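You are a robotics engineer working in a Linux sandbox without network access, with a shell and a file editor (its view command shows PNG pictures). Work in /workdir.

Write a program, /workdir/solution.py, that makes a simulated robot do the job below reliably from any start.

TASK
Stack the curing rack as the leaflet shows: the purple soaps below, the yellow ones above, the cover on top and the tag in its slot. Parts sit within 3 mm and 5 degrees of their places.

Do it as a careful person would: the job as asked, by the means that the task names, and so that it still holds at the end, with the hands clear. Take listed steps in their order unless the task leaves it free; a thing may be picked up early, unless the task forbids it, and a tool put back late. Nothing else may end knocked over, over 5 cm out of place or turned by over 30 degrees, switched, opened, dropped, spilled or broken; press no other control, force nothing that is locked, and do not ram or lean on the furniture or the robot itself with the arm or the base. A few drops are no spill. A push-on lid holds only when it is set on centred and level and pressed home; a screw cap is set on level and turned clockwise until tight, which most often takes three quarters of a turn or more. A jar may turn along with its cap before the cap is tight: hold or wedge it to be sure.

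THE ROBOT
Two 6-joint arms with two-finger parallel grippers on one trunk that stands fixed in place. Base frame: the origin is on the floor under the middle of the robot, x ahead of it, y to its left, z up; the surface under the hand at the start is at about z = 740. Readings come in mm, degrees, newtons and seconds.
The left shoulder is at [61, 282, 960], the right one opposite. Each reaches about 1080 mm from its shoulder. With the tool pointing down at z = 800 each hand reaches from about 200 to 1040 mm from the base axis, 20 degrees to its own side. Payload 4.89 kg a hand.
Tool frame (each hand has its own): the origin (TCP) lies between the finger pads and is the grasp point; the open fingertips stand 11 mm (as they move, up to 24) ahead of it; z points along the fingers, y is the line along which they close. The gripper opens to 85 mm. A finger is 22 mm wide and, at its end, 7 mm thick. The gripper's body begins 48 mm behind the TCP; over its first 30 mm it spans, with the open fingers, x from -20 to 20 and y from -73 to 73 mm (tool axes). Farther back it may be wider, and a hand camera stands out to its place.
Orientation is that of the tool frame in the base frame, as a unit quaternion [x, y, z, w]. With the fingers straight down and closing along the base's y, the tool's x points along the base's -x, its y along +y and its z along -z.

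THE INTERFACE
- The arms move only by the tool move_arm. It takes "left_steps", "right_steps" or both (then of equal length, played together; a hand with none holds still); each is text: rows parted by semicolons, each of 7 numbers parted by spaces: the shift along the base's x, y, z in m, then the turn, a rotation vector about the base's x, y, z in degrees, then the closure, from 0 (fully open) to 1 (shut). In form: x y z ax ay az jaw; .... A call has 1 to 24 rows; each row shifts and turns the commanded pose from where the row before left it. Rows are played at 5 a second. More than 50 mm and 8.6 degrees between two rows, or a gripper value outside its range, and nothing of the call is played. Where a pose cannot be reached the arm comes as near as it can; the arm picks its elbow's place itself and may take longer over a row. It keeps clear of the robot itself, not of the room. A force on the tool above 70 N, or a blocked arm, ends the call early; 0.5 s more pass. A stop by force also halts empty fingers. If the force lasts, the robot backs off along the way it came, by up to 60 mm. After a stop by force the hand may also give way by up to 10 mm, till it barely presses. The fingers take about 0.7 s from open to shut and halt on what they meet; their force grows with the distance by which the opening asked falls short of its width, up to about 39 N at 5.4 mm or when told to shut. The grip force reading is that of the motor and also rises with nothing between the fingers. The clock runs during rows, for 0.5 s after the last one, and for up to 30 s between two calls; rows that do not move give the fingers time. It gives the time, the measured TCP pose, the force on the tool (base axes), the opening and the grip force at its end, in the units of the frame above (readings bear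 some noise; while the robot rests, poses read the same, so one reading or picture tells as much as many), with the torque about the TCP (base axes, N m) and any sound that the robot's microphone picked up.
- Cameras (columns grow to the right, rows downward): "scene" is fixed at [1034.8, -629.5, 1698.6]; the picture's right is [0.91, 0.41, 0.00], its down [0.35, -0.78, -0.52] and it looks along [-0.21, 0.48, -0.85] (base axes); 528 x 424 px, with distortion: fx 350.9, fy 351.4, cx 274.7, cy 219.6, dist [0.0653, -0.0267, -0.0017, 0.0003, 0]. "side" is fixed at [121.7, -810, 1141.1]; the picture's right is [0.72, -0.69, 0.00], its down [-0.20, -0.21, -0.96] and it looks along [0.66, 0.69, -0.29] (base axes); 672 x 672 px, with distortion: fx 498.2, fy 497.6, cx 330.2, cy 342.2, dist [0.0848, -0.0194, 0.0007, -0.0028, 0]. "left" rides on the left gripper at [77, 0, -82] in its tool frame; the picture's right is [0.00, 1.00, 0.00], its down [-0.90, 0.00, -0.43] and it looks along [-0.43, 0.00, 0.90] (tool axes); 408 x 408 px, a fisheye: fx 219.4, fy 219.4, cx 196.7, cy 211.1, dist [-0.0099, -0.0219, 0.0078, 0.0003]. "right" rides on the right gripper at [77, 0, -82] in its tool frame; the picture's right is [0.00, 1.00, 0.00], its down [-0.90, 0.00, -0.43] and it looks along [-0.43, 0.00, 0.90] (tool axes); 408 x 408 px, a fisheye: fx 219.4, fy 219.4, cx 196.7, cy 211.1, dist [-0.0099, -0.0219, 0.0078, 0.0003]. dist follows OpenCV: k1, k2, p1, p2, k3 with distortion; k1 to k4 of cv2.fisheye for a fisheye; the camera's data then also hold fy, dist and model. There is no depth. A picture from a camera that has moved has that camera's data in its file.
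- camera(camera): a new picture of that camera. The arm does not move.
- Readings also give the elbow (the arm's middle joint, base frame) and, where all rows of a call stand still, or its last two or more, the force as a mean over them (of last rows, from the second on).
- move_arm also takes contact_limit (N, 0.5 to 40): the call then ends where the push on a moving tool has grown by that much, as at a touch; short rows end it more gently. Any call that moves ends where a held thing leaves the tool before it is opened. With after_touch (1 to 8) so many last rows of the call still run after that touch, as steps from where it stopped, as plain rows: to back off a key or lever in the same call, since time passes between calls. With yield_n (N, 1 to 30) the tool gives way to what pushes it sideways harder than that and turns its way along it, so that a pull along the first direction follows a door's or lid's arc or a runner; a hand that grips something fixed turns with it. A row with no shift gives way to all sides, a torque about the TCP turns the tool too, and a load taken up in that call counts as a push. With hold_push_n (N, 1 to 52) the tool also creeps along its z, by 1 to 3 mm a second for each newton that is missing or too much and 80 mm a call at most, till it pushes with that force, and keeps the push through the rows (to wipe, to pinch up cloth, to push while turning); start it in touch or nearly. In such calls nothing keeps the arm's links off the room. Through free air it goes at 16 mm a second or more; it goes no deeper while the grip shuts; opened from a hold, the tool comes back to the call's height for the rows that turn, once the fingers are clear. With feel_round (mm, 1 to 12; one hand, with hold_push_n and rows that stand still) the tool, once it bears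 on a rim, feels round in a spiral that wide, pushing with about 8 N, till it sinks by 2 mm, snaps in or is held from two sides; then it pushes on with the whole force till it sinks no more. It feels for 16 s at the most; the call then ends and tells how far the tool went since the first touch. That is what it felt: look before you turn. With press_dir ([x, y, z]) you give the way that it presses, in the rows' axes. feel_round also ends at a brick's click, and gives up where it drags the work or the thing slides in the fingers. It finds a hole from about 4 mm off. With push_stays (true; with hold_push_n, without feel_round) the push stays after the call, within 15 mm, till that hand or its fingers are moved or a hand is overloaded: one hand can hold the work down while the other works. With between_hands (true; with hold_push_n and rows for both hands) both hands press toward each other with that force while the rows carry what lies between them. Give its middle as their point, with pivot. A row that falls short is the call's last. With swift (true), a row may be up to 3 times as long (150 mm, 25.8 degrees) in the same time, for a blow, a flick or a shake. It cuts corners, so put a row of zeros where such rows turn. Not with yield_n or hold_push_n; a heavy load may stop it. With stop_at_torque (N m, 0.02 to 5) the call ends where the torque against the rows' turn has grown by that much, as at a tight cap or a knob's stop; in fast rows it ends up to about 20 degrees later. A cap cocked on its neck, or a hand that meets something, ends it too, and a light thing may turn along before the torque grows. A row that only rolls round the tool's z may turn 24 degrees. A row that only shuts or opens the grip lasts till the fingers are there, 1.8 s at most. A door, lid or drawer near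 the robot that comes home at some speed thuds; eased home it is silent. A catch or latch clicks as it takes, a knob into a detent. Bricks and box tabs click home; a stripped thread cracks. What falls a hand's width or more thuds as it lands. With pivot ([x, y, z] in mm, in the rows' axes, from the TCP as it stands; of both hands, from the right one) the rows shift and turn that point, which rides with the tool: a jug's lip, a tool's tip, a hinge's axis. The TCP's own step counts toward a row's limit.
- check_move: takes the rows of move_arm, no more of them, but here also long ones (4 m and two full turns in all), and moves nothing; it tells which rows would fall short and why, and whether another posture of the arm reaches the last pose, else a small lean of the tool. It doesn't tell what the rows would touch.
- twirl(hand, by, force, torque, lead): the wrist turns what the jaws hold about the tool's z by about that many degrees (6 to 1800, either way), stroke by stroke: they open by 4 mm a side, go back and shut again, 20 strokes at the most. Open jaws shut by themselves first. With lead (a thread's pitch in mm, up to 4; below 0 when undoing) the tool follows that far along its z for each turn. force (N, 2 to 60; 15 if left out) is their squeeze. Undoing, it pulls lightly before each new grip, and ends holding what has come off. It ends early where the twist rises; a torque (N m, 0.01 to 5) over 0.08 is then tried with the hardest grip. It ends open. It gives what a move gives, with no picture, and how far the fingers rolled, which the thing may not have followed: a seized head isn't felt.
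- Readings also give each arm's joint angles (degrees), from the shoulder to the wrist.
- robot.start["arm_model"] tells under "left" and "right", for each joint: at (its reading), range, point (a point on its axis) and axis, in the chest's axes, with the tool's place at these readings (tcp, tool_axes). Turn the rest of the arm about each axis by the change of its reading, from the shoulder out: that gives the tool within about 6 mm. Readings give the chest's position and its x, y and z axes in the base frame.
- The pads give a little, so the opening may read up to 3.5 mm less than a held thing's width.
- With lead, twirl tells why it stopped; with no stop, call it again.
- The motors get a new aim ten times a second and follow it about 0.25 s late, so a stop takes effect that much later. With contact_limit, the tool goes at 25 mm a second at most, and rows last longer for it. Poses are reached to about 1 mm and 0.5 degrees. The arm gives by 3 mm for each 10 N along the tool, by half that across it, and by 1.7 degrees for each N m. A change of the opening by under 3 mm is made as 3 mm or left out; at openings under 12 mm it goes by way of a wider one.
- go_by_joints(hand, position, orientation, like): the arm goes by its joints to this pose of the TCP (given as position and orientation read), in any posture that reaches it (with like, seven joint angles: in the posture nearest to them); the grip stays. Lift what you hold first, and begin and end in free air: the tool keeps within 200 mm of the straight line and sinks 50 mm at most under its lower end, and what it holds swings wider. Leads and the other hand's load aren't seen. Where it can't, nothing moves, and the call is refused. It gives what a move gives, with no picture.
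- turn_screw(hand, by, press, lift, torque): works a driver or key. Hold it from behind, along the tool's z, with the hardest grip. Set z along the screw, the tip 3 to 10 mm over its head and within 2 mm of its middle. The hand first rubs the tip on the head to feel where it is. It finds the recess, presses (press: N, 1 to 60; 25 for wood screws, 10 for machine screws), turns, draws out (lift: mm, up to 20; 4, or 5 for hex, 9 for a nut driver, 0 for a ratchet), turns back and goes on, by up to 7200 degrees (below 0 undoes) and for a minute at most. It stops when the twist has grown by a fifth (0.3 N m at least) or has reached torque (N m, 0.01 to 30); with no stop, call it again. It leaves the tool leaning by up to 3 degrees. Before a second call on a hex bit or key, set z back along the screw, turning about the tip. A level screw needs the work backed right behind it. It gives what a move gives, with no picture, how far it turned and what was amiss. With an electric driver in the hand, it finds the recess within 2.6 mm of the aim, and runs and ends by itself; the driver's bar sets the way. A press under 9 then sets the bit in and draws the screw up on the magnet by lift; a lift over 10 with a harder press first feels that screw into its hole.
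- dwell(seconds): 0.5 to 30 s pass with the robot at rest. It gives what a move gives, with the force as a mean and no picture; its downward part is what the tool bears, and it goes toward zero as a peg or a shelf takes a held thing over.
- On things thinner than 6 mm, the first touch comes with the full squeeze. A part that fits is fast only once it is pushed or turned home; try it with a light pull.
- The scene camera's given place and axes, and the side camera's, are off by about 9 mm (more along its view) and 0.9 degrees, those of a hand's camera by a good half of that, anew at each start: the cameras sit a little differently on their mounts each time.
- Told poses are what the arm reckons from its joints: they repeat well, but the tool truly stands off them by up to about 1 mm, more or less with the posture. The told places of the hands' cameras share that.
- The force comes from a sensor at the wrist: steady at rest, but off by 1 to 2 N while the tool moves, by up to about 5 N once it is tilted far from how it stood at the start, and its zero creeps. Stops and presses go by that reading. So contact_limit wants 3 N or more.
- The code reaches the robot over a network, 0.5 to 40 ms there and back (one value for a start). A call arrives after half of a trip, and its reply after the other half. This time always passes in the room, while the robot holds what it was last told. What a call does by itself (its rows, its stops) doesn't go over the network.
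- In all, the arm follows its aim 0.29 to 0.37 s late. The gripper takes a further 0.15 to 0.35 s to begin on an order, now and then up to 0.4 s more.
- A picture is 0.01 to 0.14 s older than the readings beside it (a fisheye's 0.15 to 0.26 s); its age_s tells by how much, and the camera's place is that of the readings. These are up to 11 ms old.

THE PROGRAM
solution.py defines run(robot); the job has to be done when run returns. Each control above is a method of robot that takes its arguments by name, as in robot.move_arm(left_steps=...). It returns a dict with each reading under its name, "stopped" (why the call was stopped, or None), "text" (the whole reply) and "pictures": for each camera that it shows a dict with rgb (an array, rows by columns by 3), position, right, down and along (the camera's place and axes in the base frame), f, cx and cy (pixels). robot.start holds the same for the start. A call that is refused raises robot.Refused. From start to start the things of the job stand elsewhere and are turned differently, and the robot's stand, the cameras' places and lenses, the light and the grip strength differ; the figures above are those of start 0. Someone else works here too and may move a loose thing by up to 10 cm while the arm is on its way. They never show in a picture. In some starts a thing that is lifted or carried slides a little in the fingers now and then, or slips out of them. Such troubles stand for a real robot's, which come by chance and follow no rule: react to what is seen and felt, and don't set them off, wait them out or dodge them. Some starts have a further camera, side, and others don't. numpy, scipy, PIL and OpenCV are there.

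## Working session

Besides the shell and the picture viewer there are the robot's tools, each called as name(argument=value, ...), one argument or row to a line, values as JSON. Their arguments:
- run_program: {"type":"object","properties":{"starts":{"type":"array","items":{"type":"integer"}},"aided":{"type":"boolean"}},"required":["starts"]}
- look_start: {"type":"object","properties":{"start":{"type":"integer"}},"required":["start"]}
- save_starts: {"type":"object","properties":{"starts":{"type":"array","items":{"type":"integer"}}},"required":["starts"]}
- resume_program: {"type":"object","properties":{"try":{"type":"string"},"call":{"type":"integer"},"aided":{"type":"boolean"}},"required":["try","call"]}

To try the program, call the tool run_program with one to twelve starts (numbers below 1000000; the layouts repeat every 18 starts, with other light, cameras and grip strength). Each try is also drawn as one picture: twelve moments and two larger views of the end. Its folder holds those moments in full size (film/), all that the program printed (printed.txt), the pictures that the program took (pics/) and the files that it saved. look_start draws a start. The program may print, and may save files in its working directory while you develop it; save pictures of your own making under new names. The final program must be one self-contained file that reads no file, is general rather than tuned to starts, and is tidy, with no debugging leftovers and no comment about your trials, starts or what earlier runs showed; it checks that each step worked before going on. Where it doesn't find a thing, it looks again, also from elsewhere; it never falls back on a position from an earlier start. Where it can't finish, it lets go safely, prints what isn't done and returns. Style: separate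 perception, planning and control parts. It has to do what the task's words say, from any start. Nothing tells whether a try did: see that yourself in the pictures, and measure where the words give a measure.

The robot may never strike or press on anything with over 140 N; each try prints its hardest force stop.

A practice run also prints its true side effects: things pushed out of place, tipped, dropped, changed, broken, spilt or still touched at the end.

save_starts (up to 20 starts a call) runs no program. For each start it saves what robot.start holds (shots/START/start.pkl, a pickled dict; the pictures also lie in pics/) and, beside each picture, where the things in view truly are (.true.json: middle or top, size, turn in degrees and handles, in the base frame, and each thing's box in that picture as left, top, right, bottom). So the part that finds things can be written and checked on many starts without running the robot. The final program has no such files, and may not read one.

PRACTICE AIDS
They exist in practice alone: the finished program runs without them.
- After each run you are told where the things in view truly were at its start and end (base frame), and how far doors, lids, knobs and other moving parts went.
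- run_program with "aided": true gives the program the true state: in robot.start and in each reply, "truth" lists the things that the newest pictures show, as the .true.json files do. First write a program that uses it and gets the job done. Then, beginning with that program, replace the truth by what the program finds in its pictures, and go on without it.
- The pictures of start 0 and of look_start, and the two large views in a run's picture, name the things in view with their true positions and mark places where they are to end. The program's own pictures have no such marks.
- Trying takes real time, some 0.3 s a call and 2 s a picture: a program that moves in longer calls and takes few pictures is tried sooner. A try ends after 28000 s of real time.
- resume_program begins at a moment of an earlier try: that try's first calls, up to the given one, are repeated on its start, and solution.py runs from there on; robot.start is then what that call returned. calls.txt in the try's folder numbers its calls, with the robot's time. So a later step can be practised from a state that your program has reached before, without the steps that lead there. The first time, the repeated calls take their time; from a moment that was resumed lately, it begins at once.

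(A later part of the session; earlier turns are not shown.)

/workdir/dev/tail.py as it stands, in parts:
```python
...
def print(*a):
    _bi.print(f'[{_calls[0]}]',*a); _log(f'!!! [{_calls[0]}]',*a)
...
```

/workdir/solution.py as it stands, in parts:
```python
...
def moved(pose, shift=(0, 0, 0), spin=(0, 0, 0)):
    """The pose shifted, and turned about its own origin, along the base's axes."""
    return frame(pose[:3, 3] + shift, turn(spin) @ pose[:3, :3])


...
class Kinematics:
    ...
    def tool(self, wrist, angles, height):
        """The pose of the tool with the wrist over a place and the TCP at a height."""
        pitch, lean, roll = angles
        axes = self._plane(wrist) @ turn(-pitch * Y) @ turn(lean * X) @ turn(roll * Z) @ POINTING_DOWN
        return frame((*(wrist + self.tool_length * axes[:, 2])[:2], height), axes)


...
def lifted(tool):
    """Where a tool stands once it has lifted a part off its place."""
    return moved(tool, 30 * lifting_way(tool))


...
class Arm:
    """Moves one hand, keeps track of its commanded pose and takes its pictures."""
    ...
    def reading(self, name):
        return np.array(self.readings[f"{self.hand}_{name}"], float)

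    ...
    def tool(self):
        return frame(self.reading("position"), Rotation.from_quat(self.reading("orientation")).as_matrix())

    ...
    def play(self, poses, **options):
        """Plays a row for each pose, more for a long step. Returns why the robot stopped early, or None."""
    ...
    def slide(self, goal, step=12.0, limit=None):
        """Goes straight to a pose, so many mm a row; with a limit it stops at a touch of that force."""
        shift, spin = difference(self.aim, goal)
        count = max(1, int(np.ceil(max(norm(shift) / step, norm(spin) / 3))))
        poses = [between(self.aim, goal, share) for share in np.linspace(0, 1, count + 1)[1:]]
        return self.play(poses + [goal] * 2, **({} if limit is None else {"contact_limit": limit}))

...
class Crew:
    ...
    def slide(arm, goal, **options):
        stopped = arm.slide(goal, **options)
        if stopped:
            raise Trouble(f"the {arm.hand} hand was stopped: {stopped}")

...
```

```bash
cd /workdir && cat src/00_head.py src/10_geometry.py src/20_models.py
```

```text
"""Stacks the soap curing rack: tag, purple soaps, posts, tray, yellow soaps, posts, cover.

The file has five parts: geometry, models, perception, planning and control.
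Lengths are in mm and angles in degrees; poses are 4 x 4 matrices in the robot's base frame.
"""
import contextlib
import copy
import functools
import itertools
from collections import namedtuple

import cv2
import numpy as np
from scipy.optimize import least_squares
from scipy.spatial.transform import Rotation

HANDS = ("left", "right")
X, Y, Z = np.eye(3)


class Trouble(Exception):
    """A step did not work."""


# ======================================================================================
# Geometry
# ======================================================================================

def turn(vector):
    """The rotation matrix of a rotation vector in degrees."""
    return cv2.Rodrigues(np.radians(np.asarray(vector, float)))[0]


def turn_of(rotation):
    """The rotation vector, in degrees, of a rotation matrix."""
    return Rotation.from_matrix(rotation).as_rotvec(degrees=True)


def frame(position=(0, 0, 0), rotation=np.eye(3)):
    pose = np.eye(4)
    pose[:3, :3], pose[:3, 3] = rotation, position
    return pose


def inverse(pose):
    return frame(-pose[:3, :3].T @ pose[:3, 3], pose[:3, :3].T)


def apply(pose, points):
    return np.asarray(points, float) @ pose[:3, :3].T + pose[:3, 3]


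def moved(pose, shift=(0, 0, 0), spin=(0, 0, 0)):
    """The pose shifted, and turned about its own origin, along the base's axes."""
    return frame(pose[:3, 3] + shift, turn(spin) @ pose[:3, :3])


def difference(pose, goal):
    """The shift and the turn that take a pose to a goal."""
    return goal[:3, 3] - pose[:3, 3], turn_of(goal[:3, :3] @ pose[:3, :3].T)


def between(start, end, share):
    shift, spin = difference(start, end)
    return moved(start, share * shift, share * spin)


def norm(vector):
    return np.linalg.norm(vector, axis=-1)


def unit(vector):
    vector = np.asarray(vector, float)
    return vector / np.maximum(norm(vector), 1e-12)[..., None]


def cross(a, b):
    """The cross product of two single vectors."""
    return np.array([a[1] * b[2] - a[2] * b[1], a[2] * b[0] - a[0] * b[2], a[0] * b[1] - a[1] * b[0]])


def heading(vector):
    return np.degrees(np.arctan2(vector[1], vector[0]))


def tool_axes(closing, pointing):
    """The orientation of a tool that closes along one direction and points along another."""
    return np.column_stack([cross(closing, pointing), closing, pointing])


class Boxes:
    """Oriented boxes: their middles (n, 3), axes (n, 3, 3) and half sizes (n, 3)."""

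    def __init__(self, middle, axes, half):
        self.middle, self.axes, self.half = middle, axes, half

    @classmethod
    def spanning(cls, spans):
        """Axis-aligned boxes from rows of x0, x1, y0, y1, z0, z1."""
        spans = np.array(spans, float).reshape(-1, 3, 2)
        return cls(spans.mean(2), np.tile(np.eye(3), (len(spans), 1, 1)), np.ptp(spans, axis=2) / 2)

    @classmethod
    def bar(cls, start, end, across, half_across, half_other):
        """One box from a point to another; `across` is square to that line."""
        start, end = np.asarray(start, float), np.asarray(end, float)
        axes = tool_axes(np.asarray(across, float), unit(end - start))
        return cls((start + end)[None] / 2, axes[None],
                   np.array([[half_other, half_across, norm(end - start) / 2]]))

    @classmethod
    def join(cls, many):
        many = list(many) or [cls.spanning([])]
        return cls(*(np.concatenate([getattr(b, key) for b in many]) for key in ("middle", "axes", "half")))

    def __getitem__(self, which):
        return Boxes(self.middle[which], self.axes[which], self.half[which])

    def at(self, pose):
        return Boxes(apply(pose, self.middle), pose[:3, :3] @ self.axes, self.half)

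    def grown(self, by):
        return Boxes(self.middle, self.axes, self.half + by)

    def corners(self):
        signs = np.array(list(itertools.product((-1, 1), repeat=3)))
        local = signs * self.half[:, None]
        return (self.middle[:, None] + np.einsum("nij,nkj->nki", self.axes, local)).reshape(-1, 3)

    def gap(self, other, enough=40.0):
        """The least separation from other boxes, up to `enough`; below zero where they overlap."""
        reach, other_reach = (np.einsum("nij,nj->ni", np.abs(b.axes), b.half) for b in (self, other))
        apart = np.abs(self.middle[:, None] - other.middle) - reach[:, None] - other_reach
        i, j = np.nonzero(apart.max(2) < enough)
        if not len(i):
            return enough
        a, b = self.axes[i].transpose(0, 2, 1), other.axes[j].transpose(0, 2, 1)
        crossed = np.cross(a[:, :, None], b[:, None]).reshape(-1, 9, 3)
        ways = np.concatenate([a, b, unit(crossed) * (norm(crossed) > 1e-3)[..., None]], 1)
        spans = sum((np.abs(ways @ axes.transpose(0, 2, 1)) * half[:, None]).sum(2)
                    for axes, half in ((a, self.half[i]), (b, other.half[j])))
        gaps = np.abs(ways @ (other.middle[j] - self.middle[i])[..., None])[..., 0] - spans
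        return min(enough, np.where(spans > 0, gaps, -np.inf).max(1).min())

    def cast(self, origin, rays, round_):
        """Distance, box and normal of the first hit of each ray; `round_` boxes are rods along z."""
        depth, which, normal = np.full(len(rays), np.inf), np.full(len(rays), -1), np.zeros((len(rays), 3))
        offset = self.middle - origin
        along = rays @ offset.T
        radius = norm(self.half)
        r, b = np.nonzero(((offset ** 2).sum(1) - along ** 2 < radius ** 2) & (along > -radius))
        if not len(r):
            return depth, which, normal
        start = -np.einsum("nji,nj->ni", self.axes, offset)[b]
        way = np.einsum("nji,nj->ni", self.axes[b], rays[r])
        way[np.abs(way) < 1e-9] = 1e-9
        centre, extent = -start / way, self.half[b] / np.abs(way)
        rod = round_[b]
        flat = (way[rod, :2] ** 2).sum(1)
        nearest = -(start[rod, :2] * way[rod, :2]).sum(1) / flat
        inside = self.half[b][rod, 0] ** 2 - ((start[rod, :2] + nearest[:, None] * way[rod, :2]) ** 2).sum(1)
        centre[rod, :2] = nearest[:, None]
        extent[rod, :2] = np.where(inside > 0, np.sqrt(np.abs(inside) / flat), -1.0)[:, None]
        enter, face = (centre - extent).max(1), (centre - extent).argmax(1)
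        hits = np.nonzero((enter < (centre + extent).min(1)) & (enter > 0))[0]
        hits = hits[np.argsort(-enter[hits])]
        local = -np.eye(3)[face[hits]] * np.sign(way[hits])
        side = rod[hits] & (face[hits] < 2)
        local[side] = unit((start[hits] + enter[hits, None] * way[hits])[side] * (1, 1, 0))
        depth[r[hits]], which[r[hits]] = enter[hits], b[hits]
        normal[r[hits]] = np.einsum("nij,nj->ni", self.axes[b[hits]], local)
        return depth, which, normal


# ======================================================================================
# Models: the parts of the kit, the gripper and the arm
# ======================================================================================

RED, TEAL, PURPLE, YELLOW, GREEN, WOOD, CLOTH, DARK = range(8)

BENCH_HEIGHT = 740.0
MAT_THICKNESS = 9.0
MAT_HALF = (170.0, 430.0)
HOLES = [(x, y) for x in (54.0, -54.0) for y in (118.0, -118.0)]
BAYS = (-72.3, -24.1, 24.1, 72.3)
DECK_THICKNESS, BAY_DEPTH = 24.0, 12.0
SLOT_X, SLOT_FLOOR, SLOT_DEPTH, SLOT_RIM = -60.2, 16.0, 14.0, 6.0
POST_BODY, PIN_LENGTH = 70.0, 11.0
HALF_TURNS = [frame(rotation=turn(180 * axis)) for axis in (X, Y, Z)]


def span(x, y, z):
    """The span of a box; a single number stands for that much to either side."""
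    return [edge for side in (x, y, z) for edge in (sorted(side) if np.ndim(side) else (-side, side))]


class Shape:
    """How a kind of part is made, which poses of it look alike, and how it can rest."""

    def __init__(self, name, pieces, hull, alike=(), stances=(np.eye(3),), rounding=0.0):
        self.name, self.rounding = name, rounding
        self.boxes = Boxes.spanning([piece[1] for piece in pieces])
        self.colours = np.array([piece[0] for piece in pieces])
        self.round = np.array([len(piece) > 2 for piece in pieces])
        self.hull = Boxes.spanning(hull)
        self.alike = [np.eye(4), *alike]
        self.stances = [frame(-apply(frame(rotation=r), self.hull.corners())[:, 2].min() * Z, r)
                        for r in stances]
        self.size = np.ptp(self.hull.corners(), axis=0)
        self.edges = self._edges()
        self.key = self.colours.min()
        self.inside, self.beside, self.skin = self._marks()
        self.normals = unit(np.stack([self._outside(self.skin + 0.01 * axis) - self._outside(self.skin)
                                      for axis in (X, Y, Z)], 1))

    def _outside(self, points):
        """How far points lie outside the pieces of the part's tell-tale colour."""
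        boxes, rods = self.boxes[self.colours == self.key], self.round[self.colours == self.key]
        offsets = np.abs(points[:, None] - boxes.middle)
        offsets[:, rods, 0] = norm(offsets[:, rods, :2])
        return (offsets - boxes.half).max(2).min(1)

    def _marks(self):
        """Points just inside the pieces of the tell-tale colour, points just beside them, and points on them."""
        corners = self.boxes[self.colours == self.key].grown(9).corners()
        points = np.random.default_rng(0).uniform(corners.min(0), corners.max(0), (20000, 3))
        outside = self._outside(points)
        return [points[(outside > low) & (outside < high)][:count]
                for low, high, count in ((-6, -0.5, 200), (3.5, 9, 200), (-0.5, 0.5, 400))]

    def _edges(self):
        """Points on the edges, each with the edge's direction: an array (n, 2, 3)."""
        found = []
        step = 2.0 if self.size.max() < 100 else 4.0
        for middle, half, is_rod in zip(self.boxes.middle, self.boxes.half, self.round):
            if is_rod:
                for angle in np.radians(np.arange(0, 360, 15)):
                    out = np.array([np.cos(angle), np.sin(angle), 0.0])
                    found += [(middle + half[0] * out + end * half[2] * Z, np.cross(Z, out))
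                              for end in ((1, -1) if half[2] > 1 else (1,))]
                continue
            for axis, first, second in itertools.product(range(3), (-1, 1), (-1, 1)):
                count = int((2 * half[axis] - 2) / step)
                for along in (np.arange(count) - (count - 1) / 2) * step / half[axis]:
                    found.append((middle + half * np.roll((along, first, second), axis), np.eye(3)[axis]))
        return np.array(found)

    def outline(self, eye):
        """The edges, and the sides of the rods, as seen from a point in the part's own frame."""
        found = [self.edges]
        for middle, half in zip(self.boxes.middle[self.round], self.boxes.half[self.round]):
            towards = (eye - middle) * (1, 1, 0)
            if half[2] > 1 and norm(towards) > half[0]:
                heights = np.arange(1.5 - half[2], half[2] - 1, 2.0)[:, None] * Z
                for side in (-1, 1):
                    out = turn(side * np.degrees(np.arccos(half[0] / norm(towards))) * Z) @ unit(towards)
                    points = middle + half[0] * out + heights
                    found.append(np.stack([points, np.tile(Z, (len(points), 1))], 1))
        return np.concatenate(found)

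    def rounded(self, outline, eye):
        """Where the points of an outline appear, for a single block whose edges are rounded."""
        points = outline[:, 0]
        if not self.rounding:
            return points
        outward = np.sign(points) * (1 - outline[:, 1])
        facing = outward * (eye - points)
        crease = (facing >= 0).all(1, keepdims=True)
        weights = np.where(crease, 1.0, np.abs(facing).sum(1, keepdims=True) - np.abs(facing))
        return points + self.rounding * (unit(outward * weights) - outward)


def end_bars(foot):
    top = foot + DECK_THICKNESS
    bars = [(WOOD, span(67, (106 * s, 130 * s), (foot, top))) for s in (-1, 1)]
    return bars + [(DARK, span((x - 5.5, x + 5.5), (y - 5.5, y + 5.5), (top - 0.1, top + 0.02)), "rod")
                   for x, y in HOLES]


def deck(foot):
    """The pieces and the hull of a frame with four bays, its underside at that height."""
    pieces, hull = end_bars(foot), []
    for s in (-1, 1):
        pieces += [(WOOD, span((43.5 * s, 51.5 * s), 106, (foot, foot + 21))),
                   (WOOD, span((26 * s, 43.5 * s), 106, (foot, foot + BAY_DEPTH)))]
        pieces += [(RED, span((26 * s, 43.5 * s), (y - 9.5, y + 9.5), (foot + BAY_DEPTH, foot + 20)))
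                   for y in 48.2 * np.arange(-2, 3)]
        hull += [span(67, (106 * s, 130 * s), (0, foot + DECK_THICKNESS)),
                 span((26 * s, 51.5 * s), 106, (foot, foot + 21))]
    return pieces, hull


def base_shape():
    pieces, hull = deck(10)
    pieces += [(RED, span(67, (106 * s, 130 * s), (0, 10))) for s in (-1, 1)]
    pieces += [(RED, span(x, 44.8, (10, 30))) for x in ((-68.8, SLOT_X - 2.5), (SLOT_X + 2.5, -51.5))]
    pieces += [(RED, span((SLOT_X - 2.5, SLOT_X + 2.5), (38.2 * s, 44.8 * s), (10, 30))) for s in (-1, 1)]
    pieces += [(DARK, span((SLOT_X - 2.5, SLOT_X + 2.5), 38.2, (10, SLOT_FLOOR)))]
    return Shape("base", pieces, hull + [span((-69, -51), 45, (10, 30))])


def cover_shape():
    handle = span(9, 39.5, (26, 49.5))
    pieces = end_bars(0) + [(WOOD, span((54 * s, 67 * s), 106, (10, 24))) for s in (-1, 1)]
    pieces += [(CLOTH, span(54, 106, (22.5, 23.5))), (RED, span(9.5, 106.5, (23.5, 26))), (RED, handle)]
    return Shape("cover", pieces, [span(67, 130, (0, 26)), handle], HALF_TURNS[2:])


def soap_shape(name, colour):
    return Shape(name, [(colour, span(40, 13, 29))], [span(40, 13, 29)], HALF_TURNS,
                 [np.eye(3), turn(90 * X), turn(90 * Y)], rounding=2.5)


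def post_shape():
    end = POST_BODY / 2
    body = span(10, 10, end)
    pins = [span(5, 5, (end * s, (end + PIN_LENGTH) * s)) for s in (-1, 1)]
    seen = [body] + [span(5, 5, (end * s, (end + PIN_LENGTH - 2) * s)) for s in (-1, 1)]
    return Shape("post", [(RED, piece, "rod") for piece in seen], [body] + pins, HALF_TURNS[:1],
                 [np.eye(3), turn(90 * Y)])


def plain_shape(name, colour, box, *more):
    return Shape(name, [(colour, box)], [box], *more)


BASE = base_shape()
TRAY = Shape("tray", *deck(0), HALF_TURNS[2:])
COVER = cover_shape()
POST = post_shape()
PURPLE_SOAP, YELLOW_SOAP = soap_shape("purple soap", PURPLE), soap_shape("yellow soap", YELLOW)
TAG = plain_shape("tag", TEAL, span(1, 37.5, 20), (), [np.eye(3), turn(90 * Y)])
MAT = plain_shape("mat", GREEN, span(*MAT_HALF, (-MAT_THICKNESS, 0)))
WORKTOP = plain_shape("worktop", WOOD, span((-200, 215), 615, (-60, -MAT_THICKNESS)))
TAG_HOLDER = plain_shape("tag holder", WOOD, span(6, 42, (-20, -10)))
POST_HOLDER = Shape("post holder", [(WOOD, span(13, 13, (-46, -36)), "rod")], [span(13, 13, (-46, -36))])
HOLDERS, HOLDER_DEPTH = {POST: POST_HOLDER, TAG: TAG_HOLDER}, 11.0
DECKS, SOAPS = (BASE, TRAY, COVER), (PURPLE_SOAP, YELLOW_SOAP)
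KIT = {BASE: 1, TRAY: 1, COVER: 1, PURPLE_SOAP: 4, YELLOW_SOAP: 4, POST: 8, TAG: 1}


# The furniture, against the mat: the bench, the shelves at its left end, the board above its back,
# and the room in which the leaflet stands.
BENCH_TOP = Boxes.spanning([span((-212, 700), 625, (-60, -MAT_THICKNESS))])
FURNITURE = Boxes.spanning([span((-600, 800), (640, 1000), (-750, 1500)), span((290, 800), 900, (570, 700))])
LEAFLET = Boxes.spanning([span((0, 200), 290, (0, 300))]).at(frame((215, 0, -MAT_THICKNESS), turn(22 * Y)))

Seat = namedtuple("Seat", "name shape deck place depth")


def level(name, deck_shape, foot, soap, lid):
    """The steps that fill one deck: four soaps, four posts and the deck that goes onto them."""
    top = foot + DECK_THICKNESS
    return [[Seat(f"{soap.name} {n + 1}", soap, deck_shape, (0, y, foot + BAY_DEPTH + soap.size[2] / 2), BAY_DEPTH)
             for n, y in enumerate(BAYS)],
            [Seat(f"{name} post {n + 1}", POST, deck_shape, (x, y, top + POST_BODY / 2), PIN_LENGTH)
             for n, (x, y) in enumerate(HOLES)],
            [Seat(lid.name, lid, deck_shape, (0, 0, top + POST_BODY), PIN_LENGTH)]]


STEPS = [[Seat("tag", TAG, BASE, (SLOT_X, 0, SLOT_FLOOR + TAG.size[2] / 2), SLOT_DEPTH)],
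         *level("lower", BASE, 10, PURPLE_SOAP, TRAY), *level("upper", TRAY, 0, YELLOW_SOAP, COVER)]


def lies_thin(shape, pose):
    """Whether this is the tag lying flat, so that the fingertips reach its edges only by touching the bench."""
    return shape is TAG and abs(pose[2, 0]) > 0.95


class Part:
    """One thing on the bench, where it is believed to be."""

    def __init__(self, shape, pose):
        self.shape, self.pose = shape, pose

    @property
    def position(self):
        return self.pose[:3, 3]

    @property
    def top(self):
        return self.hull().corners()[:, 2].max()

    def hull(self):
        return self.shape.hull.at(self.pose)


class Bench:
    """What is believed to be on the bench: the mat, the kit's parts and the stands they came in."""

    def __init__(self, mat_pose):
        self.mat = Part(MAT, mat_pose)
        self.parts, self.stands = [], []
        self.seated = {}

    def all(self, shape):
        return [part for part in self.parts if part.shape is shape]

    @property
    def base(self):
        return next(iter(self.all(BASE)), None)

    def loose(self, *shapes):
        """The parts of these kinds, or of any kind, that don't belong to the rack yet."""
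        rack = self.rack()
        return [part for part in self.parts if part.shape in (shapes or KIT) and part not in rack]

    def lacking(self):
        """How many parts of each kind have not been found."""
        return {shape: count - len(self.all(shape)) for shape, count in KIT.items() if len(self.all(shape)) < count}

    def waiting(self):
        """The empty seats of the first step that isn't done."""
        empty = ([seat for seat in seats if seat not in self.seated] for seats in STEPS)
        return next((seats for seats in empty if seats), [])

    def open_seats(self):
        """The filled seats that nothing has been stacked over."""
        return [seat for seat in self.seated if self.deck_of(seat) is self.top_deck()]

    def deck_of(self, seat):
        return self.all(seat.deck)[0]

    def place_of(self, seat):
        return self.deck_of(seat).pose @ frame(seat.place)

    def rack(self):
        """The base and all that has been put onto it."""
        return self.all(BASE) + list(self.seated.values())

    def top_deck(self):
        return max((part for part in self.rack() if part.shape in DECKS), key=lambda part: part.position[2])

    def forget(self, part):
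        self.parts.remove(part)
        self.seated = {seat: other for seat, other in self.seated.items() if other is not part}

    def clutter(self):
        """The loose parts that lie on a deck or lean over it."""
        def over(part, deck_):
            column = Boxes.spanning([span(51, 128, (12, 150))]).at(deck_.pose)
            return part is not deck_ and part.hull().gap(column, 1.0) < -1.0

        decks = [part for part in self.parts if part.shape in DECKS]
        return [part for part in self.loose() if any(over(part, deck_) for deck_ in decks)]

    def safe_height(self):
        """A height above all that someone could have pushed into the way."""
        return max([self.mat.position[2] + 50] + [part.top for part in self.loose(*DECKS, *SOAPS)]) + 12

    def shift(self, part, pose):
        """Corrects a part's pose; the whole rack goes with one of its decks."""
        together = self.rack() if part.shape in DECKS and part in self.rack() else [part]
        change = frame(pose[:3, 3], turn(difference(part.pose, pose)[1])) @ frame(-part.position)
        for member in together:
            member.pose = change @ member.pose

    def things(self, without=()):
        return [part for part in self.parts + self.stands if part not in without]

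    def obstacles(self, without=()):
        """Boxes round everything that a hand must not touch; the mat and the bench come first."""
        fixed = Boxes.join([self.mat.shape.hull.grown((4, 4, 0)), BENCH_TOP, FURNITURE, LEAFLET])
        return Boxes.join([fixed.at(self.mat.pose), *(part.hull() for part in self.things(without))])


FULL_OPENING = 85.3


def fingertip(opening):
    """How far the fingertips stand ahead of the TCP; they swing forward as they close."""
    return np.sqrt(57.5 ** 2 - (opening / 2 - 5.65) ** 2) - 33.0


@functools.lru_cache(maxsize=None)
def fingers(opening):
    """The fingers and their links, in the tool frame; the two pads come first."""
    half, tip = opening / 2, fingertip(opening)
    pads = [span(11, (half * s, (half + 7.5) * s), (tip - 38, tip)) for s in (-1, 1)]
    joints = [span(13.5, ((half + 1) * s, (half + out) * s), (tip - back, tip - front))
              for s in (-1, 1) for out, front, back in ((15, 30, 50), (31, 42, 58))]
    links = []
    for s in (-1, 1):
        knuckle, elbow = (0, (half + 7.5) * s, tip - 44.5), (0, (half + 25.5) * s, tip - 51)
        crank = (0, (62.3 - (42.65 - half) ** 2 / 330) * s, -80 + (42.65 - half) * 0.5)
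        links += [Boxes.bar((0, 13.2 * s, -77.5), knuckle, X, 19.5, 6.5), Boxes.bar(crank, elbow, X, 19.5, 8),
                  Boxes.bar((0, 30 * s, -83.5), crank, X, 14, 10)]
    return Boxes.join([Boxes.spanning(pads + joints), *links])


PALM = Boxes.spanning([span(20, 42, (-85, -63)), span(38, 42, (-150, -78))])
COLLAR = Boxes.join(Boxes.spanning([span(55, 23, (-185, -83))]).at(frame(rotation=turn(45 * n * Z))) for n in range(4))
CAMERA_ON_TOOL = frame((77, 0, -82), turn(-25.4 * Y) @ turn(90 * Z))
HAND_CAMERA = Boxes.join([Boxes.spanning([span(24, 24, (-28, 4))]).at(CAMERA_ON_TOOL),
                          Boxes.spanning([span((38, 90), 14, (-135, -100))])])


@functools.lru_cache(maxsize=None)
def gripper(*openings):
    """The room that the hand takes at these openings, with a margin round its body and its camera."""
    return Boxes.join([*map(fingers, openings), PALM.grown(3), COLLAR.grown(1.5), HAND_CAMERA.grown(4)])


POINTING_DOWN = np.diag([-1.0, 1.0, -1.0])
Posture = namedtuple("Posture", "wrist angles ease joints")


class Kinematics:
    """One arm, elbow up. Its wrist angles are pitch, lean and roll against the arm's own plane."""

    LEAST_BEND, MOST_BEND = 12.0, 146.0
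    LEAST_RADIUS = 200.0  # of the wrist, from the axis about which the whole arm swings
    LOWEST_ANGLES, HIGHEST_ANGLES = (-55.0, -62.0, -162.0), (95.0, 62.0, 162.0)

    def __init__(self, model, chest):
        points, axes = apply(chest, model["point"]), np.array(model["axis"]) @ chest[:3, :3].T
        tcp, pointing = apply(chest, model["tcp"]), chest[:3, :3] @ np.array(model["tool_axes"])[:, 2]
        across = axes[1]
        self.shoulder = points[0]
        self.upper_arm = norm(np.cross(points[3] - points[1], across))
        self.forearm = norm(np.cross(points[4] - points[3], across))
        self.tool_length = (tcp - points[5]) @ pointing
        wrist = tcp - self.tool_length * pointing
        self.offset = (wrist - self.shoulder) @ across
        self.wrist_length = norm(np.cross(wrist - points[4], across))

    def _plane(self, wrist):
        """The turn of the arm's plane about the vertical, for a place of the wrist."""
        out = wrist - self.shoulder
        return turn((heading(out) - np.degrees(np.arcsin(np.clip(self.offset / norm(out[:2]), -1, 1)))) * Z)

    def posture(self, tool):
        """The arm's posture for a pose of the tool; its ease is how far it stays from its limits."""
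        wrist = tool[:3, 3] - self.tool_length * tool[:3, 2]
        plane = self._plane(wrist)
        own = plane.T @ tool[:3, :3] @ POINTING_DOWN
        angles = np.degrees([-np.arctan2(own[0, 2], own[2, 2]), -np.arcsin(np.clip(own[1, 2], -1, 1)),
                             np.arctan2(own[1, 0], own[1, 1])])
        across, outward = plane[:, 1], unit(plane @ (own[2, 2], 0, -own[0, 2]))
        knuckle = wrist - self.wrist_length * outward
        end = knuckle - self.offset * across
        reach = norm(end - self.shoulder)
        cosine = (reach ** 2 - self.upper_arm ** 2 - self.forearm ** 2) / (2 * self.upper_arm * self.forearm)
        bend = np.degrees(np.arccos(np.clip(cosine, -1, 1)))
        rise = np.degrees(np.arcsin(np.clip(self.forearm * np.sin(np.radians(bend)) / reach, -1, 1)))
        elbow = self.shoulder + self.upper_arm * turn(-rise * across) @ unit(end - self.shoulder)
        ease = min(0.55 * (bend - self.LEAST_BEND), self.MOST_BEND - bend,
                   0.3 * (norm((wrist - self.shoulder)[:2]) - self.LEAST_RADIUS),
                   *(angles - self.LOWEST_ANGLES), *(self.HIGHEST_ANGLES - angles))
        return Posture(wrist, angles, ease, (elbow, end, knuckle, across, outward))

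    def links(self, tool, posture):
        """Boxes round the arm's links."""
        elbow, end, knuckle, across, outward = posture.joints
        inward = np.sign(self.offset) * across
        bars = [(tool[:3, 3] - 150 * tool[:3, 2], posture.wrist - 62 * tool[:3, 2], outward, 44, 44),
                (knuckle - 62 * outward, posture.wrist, across, 44, 44),
                (end - 55 * inward, knuckle, outward, 46, 46),
                (elbow, end, across, 55, 50),
                (self.shoulder + 138 * inward, elbow + 138 * inward, across, 70, 60)]
        return Boxes.join(Boxes.bar(*bar) for bar in bars)

    def body(self, tool, opening=FULL_OPENING):
        """Boxes round the arm and its hand, with the berth that the other arm has to give them."""
        return Boxes.join([self.links(tool, self.posture(tool)), gripper(round(opening)).at(tool)]).grown(15)

    def tool(self, wrist, angles, height):
        """The pose of the tool with the wrist over a place and the TCP at a height."""
        pitch, lean, roll = angles
        axes = self._plane(wrist) @ turn(-pitch * Y) @ turn(lean * X) @ turn(roll * Z) @ POINTING_DOWN
        return frame((*(wrist + self.tool_length * axes[:, 2])[:2], height), axes)
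```

```bash
cd /workdir && cat > dev/e9.py <<'EOF'

def run(robot):
    arm=Arm(robot,'left'); arm.closure=1.0 if arm.opening<30 else arm.closure
    def heard(tag):
        t=arm.readings['text']
        print(tag,np.round(arm.tool[:3,3],1),arm.opening,arm.reading('ft_force'),arm.reading('ft_torque'),arm.reading('grasp_force'), t[t.index('heard'):][:40] if 'heard' in t else '')
        return 'heard' in t
    heard('start')
    arm.play([arm.aim]*10); heard('wait')
    for k in range(8):
        arm.slide(moved(arm.aim,1.0*Z),step=1)
        if heard(f'up {k}'): return
    arm.slide(lifted(arm.aim),step=5); heard('lift')
EOF
cat src/*.py dev/e9.py > solution.py
```

```text
(no output)
```

resume_program(
  try="037_start218",
  call=260,
)

```text
start 218: the program ran to its end; ended at 672 s after 10 calls; force stops 0; side effects: wj rack post11 on the floor; wj rack deck is still touched; wj rack post00 is still touched; picture: runs/039_start218/film.png
truly, at the start (base frame, mm): curing rack base middle [588.0, 474.0, 766.0], turned -45.0 degrees; fresh lavender soap middle [436.0, 576.0, 778.0], turned -42.0 degrees; rack post middle [433.0, 454.0, 795.0], turned -45.0 degrees; fresh lavender soap middle [242.0, 603.0, 762.0], turned -174.0 degrees; rack post middle [395.0, 493.0, 795.0], turned -45.0 degrees; fresh lavender soap middle [411.0, 654.0, 762.0], turned -139.0 degrees; rack post middle [356.0, 532.0, 795.0], turned -45.0 degrees; fresh lavender soap middle [309.0, 762.0, 762.0], turned 156.0 degrees; rack post middle [317.0, 571.0, 795.0], turned -45.0 degrees; fresh lemongrass soap middle [689.0, 320.0, 778.0], turned -42.0 degrees; rack post middle [567.0, 319.0, 795.0], turned -45.0 degrees; fresh lemongrass soap middle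 [732.0, 278.0, 778.0], turned -47.0 degrees; rack post middle [606.0, 280.0, 795.0], turned -45.0 degrees; fresh lemongrass soap middle [701.0, 117.0, 761.0], turned -135.0 degrees; rack post middle [645.0, 241.0, 795.0], turned -45.0 degrees; fresh lemongrass soap middle [839.0, 221.0, 762.0], turned -139.0 degrees
truly, at the end (base frame, mm): curing rack base middle [586.0, 473.0, 766.0], turned -44.0 degrees; fresh lavender soap middle [534.0, 523.0, 800.0], turned -44.0 degrees; rack post middle [16.0, 116.0, 150.0], turned -68.0 degrees; fresh lavender soap middle [638.0, 424.0, 800.0], turned -44.0 degrees; rack post middle [392.0, 487.0, 795.0], turned -45.0 degrees; fresh lavender soap middle [570.0, 490.0, 800.0], turned -44.0 degrees; rack post middle [352.0, 525.0, 795.0], turned -48.0 degrees; fresh lavender soap middle [605.0, 457.0, 800.0], turned -44.0 degrees; rack post middle [314.0, 565.0, 795.0], turned -44.0 degrees; fresh lemongrass soap middle [688.0, 318.0, 778.0], turned -42.0 degrees; rack post middle [710.0, 413.0, 820.0], turned -32.0 degrees; fresh lemongrass soap middle [731.0, 275.0, 778.0], turned -47.0 degrees; rack post middle [-642.0, -1099.0, 10.0], turned -42.0 degrees; fresh lemongrass soap middle [701.0, 113.0, 760.0], turned -135.0 degrees; rack post middle [552.0, 645.0, 772.0], turned -11.0 degrees; fresh lemongrass soap middle [839.0, 220.0, 762.0], turned -67.0 degrees
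start [477.9 823.5 776.6] 25.7 [0.6 1.4 0.3] [-0.18  0.16 -0.01] 26.0 
wait [477.9 823.4 776.6] 25.7 [-0.9 -0.4  0.3] [-0.2  -0.09  0.05] 26.0 heard: thud, thud, thud, thud
up 0 [478.1 823.4 777.5] 25.7 [-1.   0.4 -1.5] [-0.06 -0.2   0.  ] 26.0 
up 1 [478.2 823.5 778. ] 25.7 [-0.6  0.3 -0.9] [-0.05 -0.15 -0.01] 25.3 
up 2 [478.2 823.5 779.5] 25.7 [-0.1  0.6 -1.8] [-0.06 -0.07  0.01] 25.5 
up 3 [478.3 823.5 780. ] 25.7 [-0.5  0.2 -2.1] [-0.01 -0.13  0.01] 25.9 
up 4 [477.5 823.4 781.5] 25.7 [ 0.   0.8 -1.3] [-0.11 -0.06 -0.01] 26.1 
up 5 [477.5 823.5 782. ] 25.7 [-0.2  1.2 -1.7] [-0.16 -0.1  -0.01] 25.9 
up 6 [477.6 823.3 783.9] 25.7 [-0.2  0.6 -1.5] [-0.07 -0.1  -0.02] 25.6 
up 7 [477.6 823.4 784.4] 25.7 [-0.2  0.7 -1.5] [-0.09 -0.11 -0.02] 25.6 
lift [477.5 823.5 814.8] 25.7 [-0.4  0.6 -3.2] [-0.07 -0.1  -0.02] 25.2
```

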